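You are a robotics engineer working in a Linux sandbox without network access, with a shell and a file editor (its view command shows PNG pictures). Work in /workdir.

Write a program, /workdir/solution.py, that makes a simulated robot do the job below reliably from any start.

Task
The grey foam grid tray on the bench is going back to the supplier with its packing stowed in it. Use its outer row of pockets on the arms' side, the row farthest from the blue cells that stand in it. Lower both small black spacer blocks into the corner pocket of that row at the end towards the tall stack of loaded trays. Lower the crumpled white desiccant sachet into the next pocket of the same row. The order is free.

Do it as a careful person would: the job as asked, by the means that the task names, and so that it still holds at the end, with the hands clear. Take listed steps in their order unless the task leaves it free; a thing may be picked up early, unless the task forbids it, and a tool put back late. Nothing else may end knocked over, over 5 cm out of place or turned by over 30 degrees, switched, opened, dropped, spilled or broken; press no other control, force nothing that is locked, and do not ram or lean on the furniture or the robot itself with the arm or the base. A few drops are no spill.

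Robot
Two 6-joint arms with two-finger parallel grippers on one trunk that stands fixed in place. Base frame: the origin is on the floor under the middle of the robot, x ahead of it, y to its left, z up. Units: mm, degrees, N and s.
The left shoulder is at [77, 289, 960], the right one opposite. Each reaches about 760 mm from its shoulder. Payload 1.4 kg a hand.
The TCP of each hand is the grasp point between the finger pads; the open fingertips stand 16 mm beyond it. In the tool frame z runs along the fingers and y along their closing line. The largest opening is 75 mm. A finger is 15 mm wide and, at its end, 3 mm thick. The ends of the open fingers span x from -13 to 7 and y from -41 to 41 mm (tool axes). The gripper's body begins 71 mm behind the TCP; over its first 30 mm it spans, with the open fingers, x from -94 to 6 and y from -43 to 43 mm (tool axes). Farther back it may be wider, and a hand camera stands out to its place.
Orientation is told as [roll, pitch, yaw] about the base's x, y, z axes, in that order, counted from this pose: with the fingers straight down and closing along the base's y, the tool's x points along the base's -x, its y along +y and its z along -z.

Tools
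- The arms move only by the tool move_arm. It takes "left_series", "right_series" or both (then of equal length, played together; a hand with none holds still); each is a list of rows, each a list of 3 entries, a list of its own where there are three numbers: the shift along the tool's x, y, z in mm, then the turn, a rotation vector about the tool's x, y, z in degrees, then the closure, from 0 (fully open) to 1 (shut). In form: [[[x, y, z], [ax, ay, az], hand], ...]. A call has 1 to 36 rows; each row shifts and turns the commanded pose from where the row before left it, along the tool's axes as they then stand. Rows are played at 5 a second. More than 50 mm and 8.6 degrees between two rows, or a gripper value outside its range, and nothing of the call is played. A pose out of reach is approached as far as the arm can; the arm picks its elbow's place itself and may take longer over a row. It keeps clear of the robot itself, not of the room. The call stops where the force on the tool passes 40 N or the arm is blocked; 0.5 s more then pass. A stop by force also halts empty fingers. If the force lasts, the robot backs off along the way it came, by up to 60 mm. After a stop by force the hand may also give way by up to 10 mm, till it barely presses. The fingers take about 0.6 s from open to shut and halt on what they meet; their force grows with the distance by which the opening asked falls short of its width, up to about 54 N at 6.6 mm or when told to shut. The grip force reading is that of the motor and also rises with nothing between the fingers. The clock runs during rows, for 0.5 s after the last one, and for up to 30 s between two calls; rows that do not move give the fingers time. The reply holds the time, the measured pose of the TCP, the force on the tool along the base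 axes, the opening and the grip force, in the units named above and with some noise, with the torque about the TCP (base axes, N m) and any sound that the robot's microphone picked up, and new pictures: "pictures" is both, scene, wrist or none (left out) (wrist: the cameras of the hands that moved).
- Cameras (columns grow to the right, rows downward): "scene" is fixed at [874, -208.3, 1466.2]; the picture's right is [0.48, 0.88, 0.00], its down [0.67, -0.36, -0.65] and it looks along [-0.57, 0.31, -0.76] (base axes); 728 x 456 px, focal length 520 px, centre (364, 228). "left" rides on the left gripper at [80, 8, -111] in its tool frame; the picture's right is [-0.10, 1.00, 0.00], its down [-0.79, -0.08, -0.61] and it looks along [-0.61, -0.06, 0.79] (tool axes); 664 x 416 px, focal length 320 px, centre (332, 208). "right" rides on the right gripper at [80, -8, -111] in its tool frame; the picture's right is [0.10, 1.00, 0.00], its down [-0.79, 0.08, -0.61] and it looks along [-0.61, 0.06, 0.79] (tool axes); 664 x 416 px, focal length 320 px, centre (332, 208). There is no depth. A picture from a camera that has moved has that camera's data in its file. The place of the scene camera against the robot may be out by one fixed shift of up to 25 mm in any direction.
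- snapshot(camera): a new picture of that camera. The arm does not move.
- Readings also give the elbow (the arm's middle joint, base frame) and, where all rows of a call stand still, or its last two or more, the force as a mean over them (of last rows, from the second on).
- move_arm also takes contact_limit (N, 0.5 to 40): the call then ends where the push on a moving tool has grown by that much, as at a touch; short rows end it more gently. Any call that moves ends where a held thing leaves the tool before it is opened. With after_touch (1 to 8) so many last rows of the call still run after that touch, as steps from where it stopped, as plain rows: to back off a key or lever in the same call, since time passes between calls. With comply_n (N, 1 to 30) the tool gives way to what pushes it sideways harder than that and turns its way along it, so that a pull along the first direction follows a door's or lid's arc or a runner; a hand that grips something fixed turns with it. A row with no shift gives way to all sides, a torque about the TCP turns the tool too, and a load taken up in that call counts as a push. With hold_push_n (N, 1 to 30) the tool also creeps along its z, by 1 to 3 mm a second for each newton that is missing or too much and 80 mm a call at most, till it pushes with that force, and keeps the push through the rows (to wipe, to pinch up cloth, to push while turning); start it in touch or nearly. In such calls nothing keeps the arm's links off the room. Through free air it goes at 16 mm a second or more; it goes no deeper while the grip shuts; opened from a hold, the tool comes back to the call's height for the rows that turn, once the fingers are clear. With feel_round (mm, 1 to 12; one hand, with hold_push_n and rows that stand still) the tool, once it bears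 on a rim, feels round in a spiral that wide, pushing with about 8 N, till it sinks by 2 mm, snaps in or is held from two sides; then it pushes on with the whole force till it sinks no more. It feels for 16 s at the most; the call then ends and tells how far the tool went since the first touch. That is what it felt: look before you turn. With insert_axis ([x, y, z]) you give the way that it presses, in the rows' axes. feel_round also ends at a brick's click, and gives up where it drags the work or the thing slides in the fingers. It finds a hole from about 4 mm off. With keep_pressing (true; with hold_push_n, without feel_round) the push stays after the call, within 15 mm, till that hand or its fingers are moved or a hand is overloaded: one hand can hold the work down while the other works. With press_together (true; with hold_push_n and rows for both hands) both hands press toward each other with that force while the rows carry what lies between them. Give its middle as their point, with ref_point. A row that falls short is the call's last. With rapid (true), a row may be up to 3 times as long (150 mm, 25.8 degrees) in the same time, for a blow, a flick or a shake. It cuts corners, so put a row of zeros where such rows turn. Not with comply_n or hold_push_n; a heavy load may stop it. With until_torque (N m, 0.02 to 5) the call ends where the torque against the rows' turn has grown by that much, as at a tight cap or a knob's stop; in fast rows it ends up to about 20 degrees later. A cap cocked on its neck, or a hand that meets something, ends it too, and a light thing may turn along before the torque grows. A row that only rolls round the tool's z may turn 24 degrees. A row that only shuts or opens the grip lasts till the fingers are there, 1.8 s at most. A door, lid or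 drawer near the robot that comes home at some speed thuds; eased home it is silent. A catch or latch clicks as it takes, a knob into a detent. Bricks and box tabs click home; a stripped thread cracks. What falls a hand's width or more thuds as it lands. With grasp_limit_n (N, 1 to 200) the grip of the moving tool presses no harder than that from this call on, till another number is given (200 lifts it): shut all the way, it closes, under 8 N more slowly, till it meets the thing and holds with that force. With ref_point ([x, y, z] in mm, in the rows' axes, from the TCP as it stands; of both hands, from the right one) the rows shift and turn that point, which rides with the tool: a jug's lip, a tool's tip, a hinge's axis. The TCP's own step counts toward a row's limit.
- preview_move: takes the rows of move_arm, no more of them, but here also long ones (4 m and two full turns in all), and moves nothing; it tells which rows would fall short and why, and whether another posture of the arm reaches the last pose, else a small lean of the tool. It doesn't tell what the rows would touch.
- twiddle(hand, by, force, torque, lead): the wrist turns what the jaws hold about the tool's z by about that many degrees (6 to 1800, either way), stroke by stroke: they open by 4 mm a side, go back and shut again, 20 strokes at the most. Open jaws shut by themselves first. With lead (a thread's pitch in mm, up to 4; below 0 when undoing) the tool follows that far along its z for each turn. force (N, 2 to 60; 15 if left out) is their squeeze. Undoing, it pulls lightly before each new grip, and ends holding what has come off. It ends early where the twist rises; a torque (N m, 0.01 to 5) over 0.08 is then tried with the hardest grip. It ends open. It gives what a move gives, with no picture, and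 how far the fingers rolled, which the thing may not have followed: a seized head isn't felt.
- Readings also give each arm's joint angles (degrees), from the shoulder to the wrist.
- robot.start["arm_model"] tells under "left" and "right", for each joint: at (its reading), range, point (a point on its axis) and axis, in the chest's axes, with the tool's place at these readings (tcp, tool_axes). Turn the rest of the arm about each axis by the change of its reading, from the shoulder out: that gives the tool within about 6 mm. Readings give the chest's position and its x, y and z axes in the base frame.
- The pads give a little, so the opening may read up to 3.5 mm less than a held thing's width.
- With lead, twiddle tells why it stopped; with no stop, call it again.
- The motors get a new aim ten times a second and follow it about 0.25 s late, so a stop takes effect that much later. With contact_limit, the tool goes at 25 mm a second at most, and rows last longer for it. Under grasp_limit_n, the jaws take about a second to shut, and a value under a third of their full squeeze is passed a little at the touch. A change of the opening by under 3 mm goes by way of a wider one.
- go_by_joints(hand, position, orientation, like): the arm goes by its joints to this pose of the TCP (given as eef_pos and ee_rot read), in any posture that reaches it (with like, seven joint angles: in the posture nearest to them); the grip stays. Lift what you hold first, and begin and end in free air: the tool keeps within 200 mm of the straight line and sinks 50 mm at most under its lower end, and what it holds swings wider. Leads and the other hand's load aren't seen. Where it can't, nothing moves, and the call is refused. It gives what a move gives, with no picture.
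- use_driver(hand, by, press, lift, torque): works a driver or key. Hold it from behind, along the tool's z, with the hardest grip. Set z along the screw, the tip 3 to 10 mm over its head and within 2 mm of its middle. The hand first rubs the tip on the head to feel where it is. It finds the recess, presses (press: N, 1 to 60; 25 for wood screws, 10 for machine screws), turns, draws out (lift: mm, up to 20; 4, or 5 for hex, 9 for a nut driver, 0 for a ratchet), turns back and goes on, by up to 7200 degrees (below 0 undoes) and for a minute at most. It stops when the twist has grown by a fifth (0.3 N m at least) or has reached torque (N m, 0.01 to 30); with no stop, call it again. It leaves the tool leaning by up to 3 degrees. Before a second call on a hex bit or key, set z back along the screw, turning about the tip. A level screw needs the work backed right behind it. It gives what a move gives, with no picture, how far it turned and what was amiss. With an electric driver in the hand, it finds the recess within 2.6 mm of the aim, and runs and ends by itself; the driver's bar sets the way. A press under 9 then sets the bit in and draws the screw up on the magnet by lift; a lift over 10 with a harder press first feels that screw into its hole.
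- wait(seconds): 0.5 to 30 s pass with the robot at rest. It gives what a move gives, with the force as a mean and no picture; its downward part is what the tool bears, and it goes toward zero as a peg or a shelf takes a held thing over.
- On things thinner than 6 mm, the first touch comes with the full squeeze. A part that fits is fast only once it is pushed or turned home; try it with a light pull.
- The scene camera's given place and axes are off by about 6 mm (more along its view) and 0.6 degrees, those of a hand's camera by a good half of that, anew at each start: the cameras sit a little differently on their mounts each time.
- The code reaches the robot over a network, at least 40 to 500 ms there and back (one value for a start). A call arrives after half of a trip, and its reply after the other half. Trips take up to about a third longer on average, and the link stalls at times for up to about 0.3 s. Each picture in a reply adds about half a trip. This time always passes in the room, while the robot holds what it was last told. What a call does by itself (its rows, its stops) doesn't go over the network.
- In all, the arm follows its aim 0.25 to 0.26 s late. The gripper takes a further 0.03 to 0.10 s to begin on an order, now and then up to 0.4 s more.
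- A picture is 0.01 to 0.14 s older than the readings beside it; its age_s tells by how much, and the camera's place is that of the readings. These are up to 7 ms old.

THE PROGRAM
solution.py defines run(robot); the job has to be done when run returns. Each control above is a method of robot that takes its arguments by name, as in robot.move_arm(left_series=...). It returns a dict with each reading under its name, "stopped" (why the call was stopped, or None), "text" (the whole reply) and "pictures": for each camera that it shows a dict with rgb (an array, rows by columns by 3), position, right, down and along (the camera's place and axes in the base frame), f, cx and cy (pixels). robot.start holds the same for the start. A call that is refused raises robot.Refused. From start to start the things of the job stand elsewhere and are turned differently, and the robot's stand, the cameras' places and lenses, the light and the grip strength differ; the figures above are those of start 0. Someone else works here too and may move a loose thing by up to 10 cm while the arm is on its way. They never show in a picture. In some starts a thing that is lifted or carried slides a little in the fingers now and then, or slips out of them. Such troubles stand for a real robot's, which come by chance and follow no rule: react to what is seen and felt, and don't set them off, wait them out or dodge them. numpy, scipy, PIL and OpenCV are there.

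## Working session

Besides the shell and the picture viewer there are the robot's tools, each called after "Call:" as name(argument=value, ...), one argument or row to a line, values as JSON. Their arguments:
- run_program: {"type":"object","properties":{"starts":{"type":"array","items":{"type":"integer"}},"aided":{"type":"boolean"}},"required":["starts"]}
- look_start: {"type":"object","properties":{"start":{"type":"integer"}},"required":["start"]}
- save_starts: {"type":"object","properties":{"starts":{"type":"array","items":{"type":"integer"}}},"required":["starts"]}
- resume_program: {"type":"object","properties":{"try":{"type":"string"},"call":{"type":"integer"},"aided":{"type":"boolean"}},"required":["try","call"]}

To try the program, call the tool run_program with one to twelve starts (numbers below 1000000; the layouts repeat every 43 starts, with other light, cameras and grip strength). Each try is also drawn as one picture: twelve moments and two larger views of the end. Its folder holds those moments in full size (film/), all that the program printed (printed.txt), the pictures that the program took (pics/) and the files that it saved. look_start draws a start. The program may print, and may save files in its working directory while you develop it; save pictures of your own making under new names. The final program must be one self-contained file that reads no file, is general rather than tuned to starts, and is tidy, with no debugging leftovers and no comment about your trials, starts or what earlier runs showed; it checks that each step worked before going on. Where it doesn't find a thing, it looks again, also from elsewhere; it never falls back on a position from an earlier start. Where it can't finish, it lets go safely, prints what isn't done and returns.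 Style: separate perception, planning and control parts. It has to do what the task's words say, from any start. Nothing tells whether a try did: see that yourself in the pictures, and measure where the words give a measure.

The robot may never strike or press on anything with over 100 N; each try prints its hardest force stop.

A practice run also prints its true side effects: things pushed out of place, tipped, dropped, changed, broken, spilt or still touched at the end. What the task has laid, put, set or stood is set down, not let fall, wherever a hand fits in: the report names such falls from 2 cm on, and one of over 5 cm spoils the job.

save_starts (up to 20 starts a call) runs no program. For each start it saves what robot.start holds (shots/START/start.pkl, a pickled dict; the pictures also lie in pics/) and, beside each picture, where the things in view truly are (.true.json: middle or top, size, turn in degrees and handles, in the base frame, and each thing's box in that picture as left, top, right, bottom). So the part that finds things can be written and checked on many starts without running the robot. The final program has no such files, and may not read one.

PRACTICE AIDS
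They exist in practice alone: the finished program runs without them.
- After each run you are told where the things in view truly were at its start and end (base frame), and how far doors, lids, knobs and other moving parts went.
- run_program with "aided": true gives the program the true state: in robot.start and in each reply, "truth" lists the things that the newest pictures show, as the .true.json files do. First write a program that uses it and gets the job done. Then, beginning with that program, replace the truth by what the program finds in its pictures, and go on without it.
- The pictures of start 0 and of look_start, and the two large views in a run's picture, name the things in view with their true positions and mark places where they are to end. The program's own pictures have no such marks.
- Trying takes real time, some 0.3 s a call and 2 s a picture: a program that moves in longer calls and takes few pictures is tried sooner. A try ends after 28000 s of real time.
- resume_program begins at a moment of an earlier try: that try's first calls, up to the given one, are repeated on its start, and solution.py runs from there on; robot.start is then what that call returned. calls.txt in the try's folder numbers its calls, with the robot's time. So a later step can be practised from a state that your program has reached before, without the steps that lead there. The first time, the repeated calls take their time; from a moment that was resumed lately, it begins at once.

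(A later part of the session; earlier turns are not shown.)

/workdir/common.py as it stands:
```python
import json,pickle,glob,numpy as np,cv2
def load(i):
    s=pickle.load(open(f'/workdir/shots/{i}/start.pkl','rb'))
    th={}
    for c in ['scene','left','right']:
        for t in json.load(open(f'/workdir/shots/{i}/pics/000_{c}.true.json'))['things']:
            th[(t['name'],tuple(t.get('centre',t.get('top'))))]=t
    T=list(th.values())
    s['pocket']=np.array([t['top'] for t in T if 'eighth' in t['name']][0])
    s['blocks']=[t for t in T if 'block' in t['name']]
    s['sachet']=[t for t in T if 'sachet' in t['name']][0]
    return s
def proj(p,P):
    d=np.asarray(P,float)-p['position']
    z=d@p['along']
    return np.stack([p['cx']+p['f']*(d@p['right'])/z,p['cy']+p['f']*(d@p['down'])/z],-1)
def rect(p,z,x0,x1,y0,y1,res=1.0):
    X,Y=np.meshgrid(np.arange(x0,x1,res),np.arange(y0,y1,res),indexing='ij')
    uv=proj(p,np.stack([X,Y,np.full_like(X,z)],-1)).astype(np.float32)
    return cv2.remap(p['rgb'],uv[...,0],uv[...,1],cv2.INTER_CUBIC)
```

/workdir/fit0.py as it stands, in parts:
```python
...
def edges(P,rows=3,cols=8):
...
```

```bash
mkdir -p /workdir/parts; cd /workdir; cat > parts/a_geometry.py <<'E'
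"""Stow two spacer blocks and a desiccant sachet in the front row of a foam tray.

The tray is the measuring reference: every picture is registered against its
pocket grid, which gives the true place of the camera and so of the hand.  All
things and all plans are kept in the tray frame, whose origin is the middle of
the corner pocket at rim height, with x along the pockets (away from the arms),
y along the row (away from the stack) and z up.  Units: mm, degrees, N.

Parts: geometry, perception, planning, control, and the job itself.
"""
from dataclasses import dataclass, field

import cv2
import numpy as np
from scipy.spatial.transform import Rotation

# ======================================================================
# Geometry: dimensions of the parts, poses, arm kinematics
# ======================================================================

PITCH = np.array([209.0, 124.6])            # pocket spacing along x and y
GRID = (4, 8)                               # rows that matter, pockets a row
POCKET_HALF = np.array([89.0, 38.0])
POCKET_DEPTH = 54.0
CHAMFER = 2.2
TRAY_CORNER = np.array([-132.2, -87.2])
TRAY_SIZE = np.array([1300.0, 1046.6])
TRAY_HEIGHT = 98.0
RIM_ABOVE_FLOOR = 798.0
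SLOT_CENTRE = np.array([159.0, -66.5])      # hand slot in the tray's side rim
SLOT_HALF = np.array([55.0, 12.5])
SLOT_DEPTH = 19.0
BLOCK_HALF = np.array([35.0, 17.5, 13.5])
SACHET_HALF = np.array([57.0, 25.0, 47.5])

BLOCK_POCKET = np.array([0.0, 0.0])
SACHET_POCKET = np.array([0.0, PITCH[1]])

FULL_OPENING = 75.0
TIP_LENGTH = 16.0
FINGERS_DOWN = np.diag([-1.0, 1.0, -1.0])
UP = np.array([0.0, 0.0, 1.0])
SIDE_SIGN = {"right": -1.0, "left": 1.0}


def rotation(vector):
    """Matrix of a rotation vector in degrees."""
    return Rotation.from_rotvec(np.array(vector, float), degrees=True).as_matrix()


def rotation_vector(matrix):
    return Rotation.from_matrix(matrix).as_rotvec(degrees=True)


def attitude(yaw, tilt=0.0, lean=0.0):
    """Turn about z, lean about the new x, then tilt the underside forwards."""
    angles = np.stack(np.broadcast_arrays(yaw, lean, -np.asarray(tilt, float)), -1)
    return Rotation.from_euler("ZXY", angles, degrees=True).as_matrix()


def unit(vectors):
    return vectors / np.maximum(np.linalg.norm(vectors, axis=-1, keepdims=True), 1e-9)


def turn(matrices, vectors):
    return np.einsum("...ij,...j->...i", matrices, vectors)


class Pose:
    """A position and a rotation matrix, or a whole batch of them."""

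    def __init__(self, p=(0.0, 0.0, 0.0), R=None):
        self.p = np.array(p, float)
        self.R = np.eye(3) if R is None else np.array(R, float)

    def __matmul__(self, other):
        return Pose(self.p + turn(self.R, other.p), self.R @ other.R)

    def __getitem__(self, index):
        return Pose(self.p[index], self.R[index])

    def inverse(self):
        back = np.swapaxes(self.R, -1, -2)
        return Pose(-turn(back, self.p), back)

    def apply(self, points):
        return np.asarray(points, float) @ np.swapaxes(self.R, -1, -2) + (
            self.p if self.p.ndim == 1 else self.p[:, None])

    def shifted(self, offset):
        return Pose(self.p + offset, self.R)

    def nudged(self, change):
        """Shift by change[:3] and turn in place by the rotation vector change[3:]."""
        return Pose(self.p + change[..., :3], rotation(change[..., 3:]) @ self.R)

    def change_to(self, other):
        """The nudge that leads from this pose to the other."""
        spin = rotation_vector(other.R @ np.swapaxes(self.R, -1, -2))
        return np.concatenate([other.p - self.p, spin], -1)


def stack_poses(poses):
    return Pose([pose.p for pose in poses], [pose.R for pose in poses])


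class Kinematics:
    """Closed-form model of one arm, in the base frame.

    Joints: waist, shoulder, elbow, wrist pitch, wrist swing, roll (degrees, with
    the elbow at zero when straight).
    """

    UPPER, FORE, WRIST = 264.0, 252.2, 74.0
    SHOULDER_OFFSET = 20.0
    WRIST_CENTRE = np.array([-43.4, 0.0, -166.5])       # in the tool frame
    LOW = np.array([-100.0, -80.0, 0.0, -70.0, -84.0, -114.0])
    HIGH = np.array([100.0, 114.0, 155.0, 97.5, 84.0, 114.0])

    def __init__(self, side):
        self.base = np.array([60.0, 300.0 * SIDE_SIGN[side], 960.0])

    def joints(self, tool):
        """Joint angles, and how far (about mm) the pose lies inside the arm's range."""
        centre = tool.p + turn(tool.R, self.WRIST_CENTRE) - self.base
        waist = np.arctan2(centre[..., 1], centre[..., 0])
        outward = np.stack([np.cos(waist), np.sin(waist), 0 * waist], -1)
        normal = np.cross(UP, outward)
        along, across = tool.R[..., 2], tool.R[..., 0]
        swing = np.clip((along * normal).sum(-1), -1, 1)
        link = unit(along - swing[..., None] * normal)
        wrist = centre - self.WRIST * link
        radius, height = (wrist * outward).sum(-1) - self.SHOULDER_OFFSET, wrist[..., 2]
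        span = np.hypot(radius, height)
        cosine = (span ** 2 - self.UPPER ** 2 - self.FORE ** 2) / (2 * self.UPPER * self.FORE)
        elbow = np.arccos(np.clip(cosine, -1, 1))
        shoulder = np.arctan2(radius, height) - np.arctan2(
            self.FORE * np.sin(elbow), self.UPPER + self.FORE * cosine.clip(-1, 1))
        pitch = np.arctan2((link * outward).sum(-1), link[..., 2]) % (2 * np.pi) - shoulder - elbow
        under = np.cross(normal, link)
        roll = np.arctan2((np.cross(under, across) * along).sum(-1), (under * across).sum(-1))
        angles = np.degrees(np.stack([waist, shoulder, elbow, pitch, np.arcsin(swing), roll], -1))
        slack = np.minimum(self.HIGH - angles, angles - self.LOW + [0, 0, 90, 0, 0, 0]).min(-1)
        return angles, np.minimum(self.UPPER + self.FORE - 3.0 - span, 2.0 * slack)

    def chain(self, angles):
        """Tool pose, with a point on each joint's axis and the axes themselves."""
        waist, shoulder, elbow, pitch, swing, roll = np.moveaxis(np.radians(angles), -1, 0)[..., None]
        outward = np.concatenate([np.cos(waist), np.sin(waist), 0 * waist], -1)
        normal = np.cross(UP, outward)

        def direction(angle):
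            return outward * np.sin(angle) + UP * np.cos(angle)

        at_shoulder = self.base + self.SHOULDER_OFFSET * outward
        at_elbow = at_shoulder + self.UPPER * direction(shoulder)
        at_wrist = at_elbow + self.FORE * direction(shoulder + elbow)
        link = direction(shoulder + elbow + pitch)
        centre = at_wrist + self.WRIST * link
        along = link * np.cos(swing) + normal * np.sin(swing)
        under = np.cross(normal, link)
        across = under * np.cos(roll) + np.cross(along, under) * np.sin(roll)
        axes = np.stack([across, np.cross(along, across), along], -1)
        points = np.stack([self.base + 0 * centre, at_shoulder, at_elbow, at_wrist, centre, centre], -2)
        pivots = np.stack([UP + 0 * centre, normal, normal, normal, -under, along], -2)
        return Pose(centre - turn(axes, self.WRIST_CENTRE), axes), points, pivots
E
cat > parts/b_vision.py <<'E'


# ======================================================================
# Perception
# ======================================================================

class View:
    """A picture with its camera; `pose` has the columns right, down and along."""

    def __init__(self, picture, pose=None):
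        self.rgb = np.asarray(picture["rgb"], np.float32)
        self.shade = cv2.GaussianBlur(np.log(self.rgb.mean(2) + 8.0), (0, 0), 0.6)
        self.focal = float(picture["f"])
        self.centre = np.array([picture["cx"], picture["cy"]], float)
        axes = np.stack([picture["right"], picture["down"], picture["along"]], 1)
        self.stated = Pose(picture["position"], Rotation.from_matrix(axes).as_matrix())
        self.pose = pose or self.stated
        self.blind = np.zeros(self.shade.shape, np.float32)     # 1 where the hand is in the way

    def project(self, points, pose=None):
        """Pixels of points; those behind the lens land far outside the picture."""
        pose = pose or self.pose
        local = (np.asarray(points, float) - pose.p) @ pose.R
        pixels = self.centre + self.focal * local[..., :2] / np.maximum(local[..., 2:], 5.0)
        return np.where(local[..., 2:] > 5.0, pixels, -1e4)

    def rays(self, pixels):
        plane = (np.asarray(pixels, float) - self.centre) / self.focal
        return unit(np.concatenate([plane, np.ones_like(plane[..., :1])], -1)) @ self.pose.R.T

    def sample(self, image, pixels, outside=0.0):
        """Bilinear values of an image at an array of pixels of any shape."""
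        flat = (np.asarray(pixels).reshape(-1, 2) - 0.5).astype(np.float32)
        count = len(flat)
        padded = np.zeros((count // 1024 + 1, 1024, 2), np.float32)
        padded.reshape(-1, 2)[:count] = flat
        values = cv2.remap(image, padded, None, cv2.INTER_LINEAR,
                           borderMode=cv2.BORDER_CONSTANT, borderValue=outside)
        return values.reshape((-1,) + image.shape[2:])[:count].reshape(pixels.shape[:-1] + image.shape[2:])

    def sees(self, pixels):
        return self.sample(self.blind, pixels, outside=1.0) < 0.01

    def paint(self, image, points, value=1.0, pose=None, grow=0):
        """Fill the outline of a convex solid."""
        pixels = self.project(points, pose)
        pixels = pixels[pixels[:, 0] > -9e3]
        if len(pixels) >= 3:
            hull = cv2.convexHull(np.round(pixels - 0.5).astype(np.int32))
            cv2.fillConvexPoly(image, hull, value)
            if grow:
                cv2.polylines(image, [hull], True, value, 2 * grow + 1)


@dataclass
class Edges:
    """Short straight pieces of a model's outline."""

    middle: np.ndarray
    half: np.ndarray
    bright: np.ndarray      # direction towards the brighter side
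    either: np.ndarray      # true where either side may be the brighter one

    @classmethod
    def along(cls, lines, length):
        """Cut lines (start, end, bright side, either) into pieces of about this length."""
        pieces = []
        for start, end, bright, either in lines:
            start, run = np.array(start, float), np.subtract(end, start)
            count = max(1, round(np.linalg.norm(run) / length))
            pieces += [(start + run * (k + 0.5) / count, run * 0.42 / count, bright, either)
                       for k in range(count)]
        return cls(*(np.array(column) for column in zip(*pieces)))

    def moved(self, pose):
        return Edges(pose.apply(self.middle), self.half @ pose.R.T, self.bright @ pose.R.T, self.either)

    def __getitem__(self, index):
        return Edges(self.middle[index], self.half[index], self.bright[index], self.either[index])


def tray_edges():
    """The rims of the pockets and the two near outer edges of the tray's top."""
    x, y = POCKET_HALF + CHAMFER / 2
    z = -CHAMFER / 2
    lines = []
    for row, column in np.ndindex(*GRID):
        mx, my = PITCH * (row, column)
        for s in (-1, 1):
            lines.append(((mx - x, my + s * y, z), (mx + x, my + s * y, z), (0, s, 0), False))
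            lines.append(((mx + s * x, my - y, z), (mx + s * x, my + y, z), (s, 0, 0), False))
    cx, cy = TRAY_CORNER
    lines.append(((cx, cy + 15, z), (cx, cy + 1000, z), (1, 0, 0), True))
    lines.append(((cx + 15, cy, z), (cx + 900, cy, z), (0, 1, 0), True))
    return Edges.along(lines, 26.0)


TRAY_EDGES = tray_edges()


@dataclass
class Match:
    """Result of aligning a model: the nudge found, its covariance and its support."""

    change: np.ndarray
    covariance: np.ndarray
    support: float          # weighted count of pieces that lie on an edge of the picture
    share: float            # their part of all pieces in view


def trace_edges(view, edges, reach, softness):
    """For each piece in view, the strongest step across it within `reach` pixels."""
    ends = view.project(np.stack([edges.middle - edges.half, edges.middle + edges.half], 1))
    middle = view.project(edges.middle)
    run = ends[:, 1] - ends[:, 0]
    usable = view.sees(ends).all(1) & view.sees(middle) & (np.linalg.norm(run, axis=1) > 2.5)
    index = np.flatnonzero(usable)
    ends, middle, run = ends[index], middle[index], run[index]
    normal = unit(run[:, ::-1] * [-1, 1])
    scale = ((view.project(edges.middle[index] + edges.bright[index]) - middle) * normal).sum(1)
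    normal *= np.where(scale < 0, -1.0, 1.0)[:, None]
    grain = np.clip(np.abs(scale) * softness, 1.0, 4.0)
    span = np.maximum(reach, 2.0 * grain)
    steps = np.linspace(-1, 1, int(np.clip(3 * reach, 8, 32)) | 1)
    line = ends[:, :1] + run[:, None] * np.linspace(0, 1, 10)[:, None]

    def profile(shift):
        offsets = (span[:, None] * steps + shift[:, None])[..., None] * normal[:, None]
        return view.sample(view.shade, line[:, None] + offsets[:, :, None], np.nan).mean(2)

    contrast = np.nan_to_num(profile(grain) - profile(-grain))
    contrast = np.where(edges.either[index, None], np.abs(contrast), contrast)
    peak = np.argmax((contrast * np.exp(-0.5 * steps ** 2))[:, 1:-1], 1) + 1
    before, at, after = (contrast[np.arange(len(peak)), peak + k] for k in (-1, 0, 1))
    fraction = np.clip(0.5 * (before - after) / np.minimum(before - 2 * at + after, -1e-6), -1, 1)
    offset = span * (steps[peak] + fraction * (steps[1] - steps[0]))
    weight = np.clip((at - 0.03) / 0.1, 0, 1)
    return index, middle + offset[:, None] * normal, normal, weight, grain


def align(view, edges, pivot, covariance, reaches, start=None, softness=1.0):
    """Nudge a model about a pivot, within a prior covariance, onto the picture's edges."""
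    change = np.zeros(6) if start is None else np.array(start, float)
    prior = information = np.linalg.inv(covariance)
    centred = edges.moved(Pose(-pivot))
    support = share = 0.0
    for reach in reaches:
        placed = centred.moved(Pose(pivot).nudged(change))
        index, found, normal, weight, grain = trace_edges(view, placed, reach, softness)
        if len(index) < 4:
            return Match(np.zeros(6), covariance, 0.0, 0.0)
        tolerance = np.maximum(0.6 * grain, reach / 5)
        for _ in range(4):
            arm = centred.middle[index] @ rotation(change[3:]).T
            points = pivot + change[:3] + arm
            local = (points - view.pose.p) @ view.pose.R
            slope = np.column_stack([normal, -(normal * local[:, :2]).sum(1) / local[:, 2]])
            slope = (view.focal * slope / local[:, 2:]) @ view.pose.R.T
            jacobian = np.hstack([slope, np.radians(np.cross(arm, slope))])
            miss = ((found - view.project(points)) * normal).sum(1)
            trust = weight / (tolerance ** 2 + miss ** 2) / 4
            information = prior + jacobian.T @ (jacobian * trust[:, None])
            change = change + np.linalg.solve(information, jacobian.T @ (trust * miss) - prior @ change)
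        support = float((weight * np.exp(-0.5 * (miss / (0.8 * grain)) ** 2)).sum())
        share = support / len(index)
    return Match(change, np.linalg.inv(information), support, share)


def register(view, anchor, covariance, starts=1):
    """Place a camera against the tray.

    `anchor` is a pose fixed to the camera, uncertain by `covariance`.  Returns the
    match as a nudge of the anchor.
    """
    spread = np.sqrt(np.diag(covariance))
    widest = view.focal * np.radians(spread[3:].max()) + 2.0 * spread[:3].max()
    reaches = [r for r in (16, 11, 7) if r < 1.3 * widest] + [5, 3, 2]
    draws = np.random.default_rng(0).multivariate_normal(np.zeros(6), covariance, starts)
    draws[0] = 0
    prior = np.linalg.inv(covariance)
    matches = [align(view, TRAY_EDGES, anchor.p, covariance, reaches, draw) for draw in draws]
    best = max(matches, key=lambda m: m.support - 0.25 * m.change @ prior @ m.change)
    tray_as_seen = Pose(anchor.p).nudged(best.change) @ Pose(-anchor.p)
    best.change = anchor.change_to(tray_as_seen.inverse() @ anchor)
    return best


def search_tray(view, turns):
    """Likely tray poses in the base frame, best first, by correlating plan views.

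    `turns` are trial rotations of the camera.  Each result is the tray pose as it
    would be with the camera as stated.
    """
    cell = 5.0
    xs, ys = np.arange(0.0, 1500.0, cell), np.arange(-550.0, 1100.0, cell)
    plane = np.stack(np.broadcast_arrays(xs[:, None], ys, RIM_ABOVE_FLOOR), -1)
    corner = TRAY_CORNER - 10
    templates = np.zeros((4, 140, 150), np.float32)
    for along in np.linspace(-1, 1, 5):
        cells = np.round(((TRAY_EDGES.middle + along * TRAY_EDGES.half)[:, :2] - corner) / cell).astype(int)
        for (i, j), bright, either in zip(cells, TRAY_EDGES.bright, TRAY_EDGES.either):
            if i < templates.shape[1] and j < templates.shape[2]:
                axis = int(bright[1] != 0)
                templates[axis + 2 * either, i, j] = bright[axis]
    found = []
    for spin in turns:
        pose = Pose(view.stated.p, rotation(spin) @ view.stated.R)
        pixels = view.project(plane, pose)
        seen = cv2.erode(view.sees(pixels).astype(np.float32), np.ones((5, 5)))
        plan = cv2.GaussianBlur(view.sample(view.shade, pixels), (0, 0), 0.8)
        slopes = [np.tanh(np.gradient(plan, axis=axis) / 0.05) * seen for axis in (0, 1)]
        slopes = [a * np.clip(1.2 - np.abs(b), 0, 1) for a, b in (slopes, slopes[::-1])]
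        layers = slopes + [np.abs(slope) for slope in slopes] + [seen]
        kernels = list(templates) + [-0.15 * np.abs(templates).sum(0)]
        score = sum(cv2.matchTemplate(cv2.GaussianBlur(layer.astype(np.float32), (0, 0), 0.8), kernel, cv2.TM_CCORR)
                    for layer, kernel in zip(layers, kernels))
        for _ in range(2):
            i, j = np.unravel_index(np.argmax(score), score.shape)
            tray = Pose([xs[i] - corner[0], ys[j] - corner[1], RIM_ABOVE_FLOOR])
            found.append((score[i, j], view.stated @ pose.inverse() @ tray))
            score[max(i - 8, 0):i + 9, max(j - 8, 0):j + 9] = -np.inf
    return [tray for _, tray in sorted(found, key=lambda item: -item[0])]
E
cat > build.sh <<'E'
#!/bin/sh
cd /workdir; cat parts/[a-z]_*.py > lib.py
E
chmod +x build.sh; ./build.sh
cat > t_reg.py <<'E'
from lib import *
from common import load
import time,pickle
np.set_printoptions(suppress=True,linewidth=200,precision=1)
def blind(v):
    cv2.fillPoly(v.blind,[np.array([[60,340],[240,150],[265,150],[255,320],[395,330],[400,160],[430,160],[590,330],[500,416],[120,416]])],1)
T=time.time()
for i in range(46):
    s=load(i); out=[]
    for cn in ('scene','left','right'):
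        v=View(s['pictures'][cn])
        if cn=='scene': turns=[[0,0,z] for z in (-4,-2,0,2,4)]
        else: blind(v); turns=[[a,b,c] for a in (-2.5,0,2.5) for b in (-2.5,0,2.5) for c in (-3,0,3)]
        best=None
        for tray in search_tray(v,turns)[:4]:
            v.pose=tray.inverse()@v.stated
            piv=Pose(v.pose.p+v.pose.R[:,2]*(v.pose.p[2]/-v.pose.R[2,2]),v.pose.R)
            m=register(v,piv,np.diag(np.array([8,8,15,2,2,2.])**2))
            pose=piv.nudged(m.change)@piv.inverse()@v.pose
            sc=m.support*m.share
            if best is None or sc>best[0]: best=(sc,m,pose)
        sc,m,pose=best
        if cn=='scene': anchor=Pose(pose.p+pose.R[:,2]*(pose.p[2]/-pose.R[2,2])); anchor=pose.inverse()@anchor
        else: anchor=v.stated.inverse()@Pose(s[cn+'_eef_pos'])
        org=(v.stated@anchor).p-(pose@anchor).p
        out.append(f"{cn} {m.support:4.0f} {m.share:.2f} {org-np.r_[s['pocket'][:2],798]} {rotation_vector(pose.R@v.stated.R.T)}")
    print(i,' | '.join(out),flush=True)
print(time.time()-T)
E
python3 t_reg.py; python3 -c "
from lib import *
k=Kinematics('right'); q=np.array([[20,40,50,60,-20,30.],[-10,70,10,-20,30,-100]]); t,P,A=k.chain(q); print(k.joints(t))
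for j in range(6):
    d=q[0].copy(); d[j]+=.01; print((t[0].change_to(k.chain(d)[0])/.01).round(2), np.radians(np.cross(A[0,j],t.p[0]-P[0,j])).round(2),A[0,j].round(2))"
```

```text
0 scene  241 0.85 [18.  -6.5 -5.9] [-0.2  0.  -0.1] | left  139 0.73 [3.3 5.3 3.3] [-0.1 -2.6 -1.5] | right   69 0.76 [-5.  13.5  2.3] [-3.8  2.2  2.9]
1 scene  336 0.79 [ -2.   -5.2 -11.4] [ 0.2 -0.6 -0.3] | left   89 0.60 [-4.1  7.2  3.7] [-2.7 -0.4 -0.3] | right   51 0.73 [-8.3 13.5 10.2] [-1.9  2.1  2.5]
2 scene  262 0.86 [  1.8   1.1 -12.9] [ 0.3 -0.4 -0.2] | left  113 0.69 [-1.5  5.7  3.6] [-2.1 -1.7  2.5] | right  126 0.76 [ 0.1 -3.6 -1. ] [ 0.7 -1.1  2. ]
3 scene   78 0.66 [-2.1 -8.  -4. ] [ 0.4 -0.1  0. ] | left   85 0.72 [ 0.6 -0.5  4.1] [-1.6  0.6  3.7] | right   57 0.70 [  1.7 -15.6   6.6] [1.5 1.1 3.3]
4 scene  186 0.86 [-16.5   4.9 -10.5] [-0.1 -0.5  0. ] | left  165 0.73 [ 6.   2.7 -3.1] [ 1.4 -1.1  1.3] | right  120 0.63 [-17.1  -0.1  -2.4] [ 0.6  0.8 -1.4]
5 scene  321 0.71 [ 17.8 124.3 -13.3] [-0.1  0.3  0.6] | left   86 0.71 [ 6.1  8.4 -0.6] [-1.3 -1.5  3.4] | right   67 0.65 [234.1 163.9 -21.4] [-0.7 -1.5 -0.2]
6 scene  189 0.89 [ -3.5   8.3 -17.2] [-0.  -0.3 -0.1] | left  125 0.76 [-2.4  0.7  0.7] [-0.2 -0.3  2.2] | right   92 0.71 [188.   20.   -1.2] [ 0.8 -4.4 -4.1]
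7 scene   86 0.82 [-10.3   1.8  -8.5] [-0.7 -1.  -0.1] | left  149 0.71 [ 2.6  6.4 -0. ] [-0.8 -2.3  0.5] | right  101 0.78 [ 0.1 -0.9  5.4] [ 0.8  1.9 -3.2]
8 scene  299 0.84 [  1.9   4.3 -13.5] [-0.2 -0.4  0.3] | left  103 0.65 [-3.3 -2.5  2.1] [1.4 3.9 1.7] | right  102 0.74 [ 3.   6.5 -4. ] [ 0.9 -0.9  1.7]
9 scene  133 0.92 [-11.4   0.3   6.6] [ 0.5 -0.8  0.2] | left  136 0.68 [-0.2  7.   0.8] [ 0.2 -3.7  0.5] | right   56 0.57 [   8.9 -347.7  -16.7] [-1.3  0.2  3.4]
10 scene  119 0.89 [  1.3 -11.    0.1] [ 0.3 -0.4 -0.8] | left  172 0.79 [ 1.9 -4.  -0.9] [-2.3 -1.5  0.6] | right   63 0.56 [  15.5 -106.8   -8.4] [-0.7 -2.5  0.1]
11 scene  222 0.76 [-14.3   0.3  -8.8] [-0.2 -0.7 -0. ] | left   79 0.81 [-5.4 -5.1  2.9] [0.5 2.5 2.2] | right   92 0.70 [  6.8 142.5 -10.8] [ 1.  -0.1 -0.5]
12 scene  181 0.86 [-20.6   1.8  -6. ] [ 0.2 -0.9  0.1] | left  125 0.72 [ -3.7 126.1  -0.4] [ 1.4  0.6 -0.1] | right  112 0.78 [ 4.7 -2.2  3.8] [0.6 0.2 0.3]
13 scene  144 0.87 [  0.8  -4.  -12.9] [-0.2 -0.2 -0.9] | left  136 0.80 [  1.3 128.2  -4.5] [ 1.2 -1.  -0.4] | right   69 0.71 [  6.7 -98.6  -8.3] [-1.2 -0.1  3.3]
14 scene  303 0.87 [ -5.4  10.  -20.6] [-0.3  0.3  0.2] | left  131 0.73 [-1.2  0.3  2.8] [ 0.2 -0.3 -0.5] | right   51 0.70 [ 60.4 -26.3   4.4] [-0.1 -0.3 -2.5]
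15 scene  131 0.92 [  0.2  -1.4 -15.2] [0.4 0.  0. ] | left  146 0.74 [ 2.1 -2.1 -8.4] [-0.4 -1.3 -0.4] | right   47 0.63 [119.8 -17.3 -14.7] [-3.  -1.6 -3.4]
16 scene  113 0.66 [ 4.1  0.3 -8.9] [ 1.   1.6 -0.1] | left  143 0.74 [ 0.7 -1.6  0.2] [-0.2 -0.1 -4.7] | right   45 0.67 [-58.8  23.8  -4.6] [ 0.8  1.3 -3.7]
17 scene   78 0.73 [-6.1  5.7  6.3] [-0.1 -0.7  0.5] | left  133 0.79 [-0.5 -2.3 -2.3] [-1.1  4.3  2.1] | right   94 0.60 [257.3 272.9 -27.8] [ 1.1 -2.   2.9]
18 scene  117 0.53 [  -4.2 -257.1   -5.5] [ 1.8 -0.5  0.1] | left  152 0.77 [-0.9 -0.9 -4.2] [ 0.7 -1.5 -0.9] | right   61 0.62 [ 228.3 -220.7  -13.5] [-0.8 -2.2 -0.1]
19 scene   71 0.73 [-14.7   8.  -15.5] [-0.  -1.1  0.3] | left  139 0.73 [ 2.   6.  -4.2] [-0.9 -2.  -1.3] | right   43 0.66 [ 35.6 -10.3   1.7] [-0.7 -0.6  0.2]
20 scene  299 0.92 [ -3.5   6.5 -13.8] [ 0.1 -0.5  0. ] | left  122 0.66 [-0.9 11.7  5.6] [-0.1 -5.1 -3.8] | right   62 0.80 [-2.6  3.   7.1] [-2.3  2.   0. ]
21 scene  169 0.88 [-1.3  6.8 -7.2] [-0.3 -0.5  0.1] | left  133 0.70 [1.1 3.9 2.8] [-2.2 -2.6  1.1] | right   62 0.74 [-9.8  2.1  5.5] [-2.3  1.7 -0.1]
22 scene  131 0.84 [ 10.4  -5.2 -15.4] [ 0.7 -0.1  0. ] | left  142 0.68 [-2.2  6.5  5.5] [ 0.6 -3.4  2.2] | right   51 0.50 [  47.3 -358.4  -12.9] [-2.  -0.7  0.7]
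23 scene   88 0.77 [-11.4   5.2 -17.5] [ 0.2 -0.1  0.1] | left  103 0.78 [-4.3 -7.6 -0.9] [ 2.2  4.2 -0.3] | right   72 0.69 [-8.5 -1.8 15.5] [ 0.  -1.3  3. ]
24 scene  302 0.86 [ 9.  -7.  -3.2] [ 0.1  0.  -0.3] | left  153 0.72 [0.1 4.1 1.6] [-0.2 -2.1 -2.6] | right   68 0.79 [-0.3  7.3  2.9] [-2.2  2.7 -1.6]
25 scene  144 0.79 [-1.1 -5.1 -8.6] [ 0.1 -0.1  0.3] | left  158 0.76 [ 5.5 -0.5 -6.6] [ 0.5 -3.5  1.6] | right   94 0.79 [1.6 2.3 4.1] [-0.4 -0.3 -2.1]
26 scene  218 0.78 [ -1.3  12.5 -16. ] [-0.4  0.3  0.1] | left   79 0.75 [  0.6 132.1   0.6] [-1.1  0.1  1.8] | right   86 0.72 [-3.9  3.   8.4] [-0.7 -1.2 -1.7]
27 scene  296 0.90 [ 16.6   8.9 -11.9] [-0.3  0.3  0.3] | left   94 0.71 [ -0.2 124.    1.6] [-0.6 -0.1  2.3] | right   66 0.70 [  -8.2 -269.8   18.3] [1.6 0.  2.4]
28 scene  236 0.77 [  2.   -2.6 -15.7] [-0.1 -0.1 -0. ] | left  131 0.72 [  1.8 133.2  -1.8] [-1.6 -3.4  2.4] | right   67 0.80 [-3.6  4.5  3.1] [-1.6  1.9 -0.8]
29 scene   71 0.74 [-2.   8.5 -8.9] [ 0.4 -0.5 -0.1] | left  140 0.71 [-0.2  0.  -2.8] [ 1.8 -0.7  0.5] | right  105 0.74 [-2.7  2.3  1. ] [-0.8 -1.8  3.4]
30 scene  287 0.89 [  3.7  -7.  -10.9] [ 0.3 -0.1 -0.1] | left  148 0.80 [-0.7 -1.1 -0.1] [ 2.2 -1.6 -7.2] | right   73 0.79 [-3.2 11.7 -1.2] [-3.7  2.2  0.8]
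31 scene  153 0.84 [  2.8 -11.5  -7.8] [ 0.7 -0.2 -0.1] | left  116 0.74 [0.4 3.1 0.4] [-0.2  0.5  1.1] | right   54 0.76 [351.9 114.1  24. ] [-0.9 -5.8  0.2]
32 scene  325 0.92 [10.3 -8.1 -5.1] [ 0.3  0.1 -0.2] | left  159 0.81 [-0.9 -9.1  3.7] [ 3.1  1.  -0.2] | right  118 0.73 [254.8 133.9 -23. ] [ 0.7 -2.6 -2.8]
33 scene   63 0.68 [ -2.4  12.  -19. ] [-0.   0.6  0.3] | left  100 0.79 [ 0.1 -4.6 -3.6] [0.4 2.8 1.8] | right  101 0.73 [ 0.9 -1.6  4.7] [-1.2 -1.6  0.3]
34 scene  123 0.88 [  3.9 -11.6 -17.2] [ 0.9 -0.2 -0.1] | left  126 0.78 [  0.2 128.9  -0.9] [ 0.6 -0.8  1.1] | right  106 0.72 [ 1.  -4.7 -2.4] [ 3.3 -1.6  0.2]
35 scene  387 0.82 [  1.5 111.1 -10.9] [-0. -0. -1.] | left  119 0.64 [-4.2 -0.2  3.7] [ 0.5  2.  -2.4] | right   94 0.74 [ 2.2  2.8 -7.3] [-1.1  0.1  4.5]
36 scene   68 0.69 [ 6.7 -7.6 -9.9] [ 0.   0.1 -0.1] | left  142 0.75 [1.5 4.3 2.4] [-1.1 -3.6 -0.9] | right   50 0.66 [ 10.6 -14.5   5. ] [1.6 1.6 3.7]
37 scene  467 0.85 [ -6.8 -12.3 -17.7] [ 0.3 -0.2 -0.4] | left  132 0.81 [ 0.8 -2.  -1.2] [-2.5  2.   0.1] | right   55 0.72 [ 484.7 -256.1  -19. ] [-1.  -2.1  0.4]
38 scene  255 0.87 [20.3 -6.6 -9.1] [-0.3  0.4 -0.3] | left  112 0.82 [ 3.2 -2.6 -2.4] [-0.1  3.  -2.3] | right   70 0.76 [11.1 16.4 -8.8] [-1.9 -3.7  0. ]
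39 scene  542 0.88 [ 8.7 -1.  -6.8] [-0.1  0.2  0.1] | left  116 0.62 [0.6 7.1 4.5] [-1.7 -2.9 -1.5] | right   77 0.75 [-1.  -0.5  1.5] [ 0.1 -0.   0.1]
40 scene  121 0.87 [ 18.1 -14.2 -13.1] [ 0.8  0.1 -0.3] | left  111 0.76 [ 4.  -0.6 -1.9] [0.3 3.1 1.6] | right   67 0.68 [-1.9  6.1 -0.3] [ 1.6 -0.7 -0.4]
41 scene  107 0.86 [10.9  0.2 -6.7] [-0.  -0.2 -0.1] | left  145 0.81 [ 1.1 -3.7 -2.5] [1.2 1.3 1.6] | right   39 0.67 [ 68.8 -14.8  -4. ] [-1.3 -0.5 -3.3]
42 scene   87 0.78 [-3.2 -3.4 -9.7] [-0.4 -0.5 -0.6] | left  140 0.78 [ 5.9  1.2 -0.7] [-1.3  0.8 -0.6] | right   68 0.73 [ -1.1 -18.4  16.3] [ 1.3 -0.3  0.1]
43 scene  199 0.85 [ 3.2  4.  -7.7] [ 0.7 -0.5  0.1] | left  161 0.75 [-0.4  9.3  1.1] [-0.5 -2.9 -1.7] | right   61 0.51 [   1.  -233.7   -3.1] [-4.   3.   2.6]
44 scene  309 0.83 [-14.7  -2.7  -9.1] [ 0.1 -0.6  0.2] | left   50 0.65 [ 14.1 397.5 -15.9] [-2.3  0.4  0.4] | right   85 0.82 [-2.5  1.5  4.6] [-1.8  2.1  1.7]
45 scene  320 0.83 [-5.7  2.2 -9.5] [-0.4 -0.9 -0.4] | left  171 0.77 [ 3.8  4.4 -3.1] [-1.5 -2.3  2.7] | right  119 0.76 [ 7.6 -1.1 -3.1] [ 0.9 -1.   2.5]
36.92398715019226
(array([[  20.,   40.,   50.,   60.,  -20.,   30.],
       [ -10.,   70.,   10.,  -20.,   30., -100.]]), array([45.3373422 , -1.03673156]))
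[-2.55  8.88  0.    0.    0.    1.  ] [-2.55  8.88  0.  ] [0. 0. 1.]
[-0.37 -0.13 -8.87 -0.34  0.94  0.  ] [-0.37 -0.13 -8.87] [-0.34  0.94  0.  ]
[-3.69 -1.34 -5.91 -0.34  0.94  0.  ] [-3.69 -1.34 -5.91] [-0.34  0.94  0.  ]
[-3.69 -1.34 -1.51 -0.34  0.94  0.  ] [-3.69 -1.34 -1.51] [-0.34  0.94  0.  ]
[-0.68  2.8  -0.55  0.81  0.3   0.5 ] [-0.68  2.8  -0.55] [0.81 0.3  0.5 ]
[ 0.2   0.73 -0.    0.56 -0.16 -0.81] [ 0.2   0.73 -0.  ] [ 0.56 -0.16 -0.81]
```

```bash
cd /workdir; ls; ls parts runs; cat build.sh; cat parts/a_geometry.py
```

```text
build.sh
common.py
feas.py
feas.txt
fit0.pkl
fit0.py
fit1.pkl
fit1.py
fit2.pkl
fit2.py
kin0.py
lib.py
ov.py
ov2.py
parts
pics
runs
sheet.py
shots
solution.py
start0
t_reg.py
tab.py
v
x1.py
xbase.py
parts:
a_geometry.py
b_vision.py

runs:
002_start1
005_start0
006_start0
006_start2
006_start20
006_start6
#!/bin/sh
cd /workdir; cat parts/[a-z]_*.py > lib.py
"""Stow two spacer blocks and a desiccant sachet in the front row of a foam tray.

The tray is the measuring reference: every picture is registered against its
pocket grid, which gives the true place of the camera and so of the hand.  All
things and all plans are kept in the tray frame, whose origin is the middle of
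the corner pocket at rim height, with x along the pockets (away from the arms),
y along the row (away from the stack) and z up.  Units: mm, degrees, N.

Parts: geometry, perception, planning, control, and the job itself.
"""
from dataclasses import dataclass, field

import cv2
import numpy as np
from scipy.spatial.transform import Rotation

# ======================================================================
# Geometry: dimensions of the parts, poses, arm kinematics
# ======================================================================

PITCH = np.array([209.0, 124.6])            # pocket spacing along x and y
GRID = (4, 8)                               # rows that matter, pockets a row
POCKET_HALF = np.array([89.0, 38.0])
POCKET_DEPTH = 54.0
CHAMFER = 2.2
TRAY_CORNER = np.array([-132.2, -87.2])
TRAY_SIZE = np.array([1300.0, 1046.6])
TRAY_HEIGHT = 98.0
RIM_ABOVE_FLOOR = 798.0
SLOT_CENTRE = np.array([159.0, -66.5])      # hand slot in the tray's side rim
SLOT_HALF = np.array([55.0, 12.5])
SLOT_DEPTH = 19.0
BLOCK_HALF = np.array([35.0, 17.5, 13.5])
SACHET_HALF = np.array([57.0, 25.0, 47.5])

BLOCK_POCKET = np.array([0.0, 0.0])
SACHET_POCKET = np.array([0.0, PITCH[1]])

FULL_OPENING = 75.0
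TIP_LENGTH = 16.0
FINGERS_DOWN = np.diag([-1.0, 1.0, -1.0])
UP = np.array([0.0, 0.0, 1.0])
SIDE_SIGN = {"right": -1.0, "left": 1.0}


def rotation(vector):
    """Matrix of a rotation vector in degrees."""
    return Rotation.from_rotvec(np.array(vector, float), degrees=True).as_matrix()


def rotation_vector(matrix):
    return Rotation.from_matrix(matrix).as_rotvec(degrees=True)


def attitude(yaw, tilt=0.0, lean=0.0):
    """Turn about z, lean about the new x, then tilt the underside forwards."""
    angles = np.stack(np.broadcast_arrays(yaw, lean, -np.asarray(tilt, float)), -1)
    return Rotation.from_euler("ZXY", angles, degrees=True).as_matrix()


def unit(vectors):
    return vectors / np.maximum(np.linalg.norm(vectors, axis=-1, keepdims=True), 1e-9)


def turn(matrices, vectors):
    return np.einsum("...ij,...j->...i", matrices, vectors)


class Pose:
    """A position and a rotation matrix, or a whole batch of them."""

    def __init__(self, p=(0.0, 0.0, 0.0), R=None):
        self.p = np.array(p, float)
        self.R = np.eye(3) if R is None else np.array(R, float)

    def __matmul__(self, other):
        return Pose(self.p + turn(self.R, other.p), self.R @ other.R)

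    def __getitem__(self, index):
        return Pose(self.p[index], self.R[index])

    def inverse(self):
        back = np.swapaxes(self.R, -1, -2)
        return Pose(-turn(back, self.p), back)

    def apply(self, points):
        return np.asarray(points, float) @ np.swapaxes(self.R, -1, -2) + (
            self.p if self.p.ndim == 1 else self.p[:, None])

    def shifted(self, offset):
        return Pose(self.p + offset, self.R)

    def nudged(self, change):
        """Shift by change[:3] and turn in place by the rotation vector change[3:]."""
        return Pose(self.p + change[..., :3], rotation(change[..., 3:]) @ self.R)

    def change_to(self, other):
        """The nudge that leads from this pose to the other."""
        spin = rotation_vector(other.R @ np.swapaxes(self.R, -1, -2))
        return np.concatenate([other.p - self.p, spin], -1)


def stack_poses(poses):
    return Pose([pose.p for pose in poses], [pose.R for pose in poses])


class Kinematics:
    """Closed-form model of one arm, in the base frame.

    Joints: waist, shoulder, elbow, wrist pitch, wrist swing, roll (degrees, with
    the elbow at zero when straight).
    """

    UPPER, FORE, WRIST = 264.0, 252.2, 74.0
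    SHOULDER_OFFSET = 20.0
    WRIST_CENTRE = np.array([-43.4, 0.0, -166.5])       # in the tool frame
    LOW = np.array([-100.0, -80.0, 0.0, -70.0, -84.0, -114.0])
    HIGH = np.array([100.0, 114.0, 155.0, 97.5, 84.0, 114.0])

    def __init__(self, side):
        self.base = np.array([60.0, 300.0 * SIDE_SIGN[side], 960.0])

    def joints(self, tool):
        """Joint angles, and how far (about mm) the pose lies inside the arm's range."""
        centre = tool.p + turn(tool.R, self.WRIST_CENTRE) - self.base
        waist = np.arctan2(centre[..., 1], centre[..., 0])
        outward = np.stack([np.cos(waist), np.sin(waist), 0 * waist], -1)
        normal = np.cross(UP, outward)
        along, across = tool.R[..., 2], tool.R[..., 0]
        swing = np.clip((along * normal).sum(-1), -1, 1)
        link = unit(along - swing[..., None] * normal)
        wrist = centre - self.WRIST * link
        radius, height = (wrist * outward).sum(-1) - self.SHOULDER_OFFSET, wrist[..., 2]
        span = np.hypot(radius, height)
        cosine = (span ** 2 - self.UPPER ** 2 - self.FORE ** 2) / (2 * self.UPPER * self.FORE)
        elbow = np.arccos(np.clip(cosine, -1, 1))
        shoulder = np.arctan2(radius, height) - np.arctan2(
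            self.FORE * np.sin(elbow), self.UPPER + self.FORE * cosine.clip(-1, 1))
        pitch = np.arctan2((link * outward).sum(-1), link[..., 2]) % (2 * np.pi) - shoulder - elbow
        under = np.cross(normal, link)
        roll = np.arctan2((np.cross(under, across) * along).sum(-1), (under * across).sum(-1))
        angles = np.degrees(np.stack([waist, shoulder, elbow, pitch, np.arcsin(swing), roll], -1))
        slack = np.minimum(self.HIGH - angles, angles - self.LOW + [0, 0, 90, 0, 0, 0]).min(-1)
        return angles, np.minimum(self.UPPER + self.FORE - 3.0 - span, 2.0 * slack)

    def chain(self, angles):
        """Tool pose, with a point on each joint's axis and the axes themselves."""
        waist, shoulder, elbow, pitch, swing, roll = np.moveaxis(np.radians(angles), -1, 0)[..., None]
        outward = np.concatenate([np.cos(waist), np.sin(waist), 0 * waist], -1)
        normal = np.cross(UP, outward)

        def direction(angle):
            return outward * np.sin(angle) + UP * np.cos(angle)

        at_shoulder = self.base + self.SHOULDER_OFFSET * outward
        at_elbow = at_shoulder + self.UPPER * direction(shoulder)
        at_wrist = at_elbow + self.FORE * direction(shoulder + elbow)
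        link = direction(shoulder + elbow + pitch)
        centre = at_wrist + self.WRIST * link
        along = link * np.cos(swing) + normal * np.sin(swing)
        under = np.cross(normal, link)
        across = under * np.cos(roll) + np.cross(along, under) * np.sin(roll)
        axes = np.stack([across, np.cross(along, across), along], -1)
        points = np.stack([self.base + 0 * centre, at_shoulder, at_elbow, at_wrist, centre, centre], -2)
        pivots = np.stack([UP + 0 * centre, normal, normal, normal, -under, along], -2)
        return Pose(centre - turn(axes, self.WRIST_CENTRE), axes), points, pivots
```

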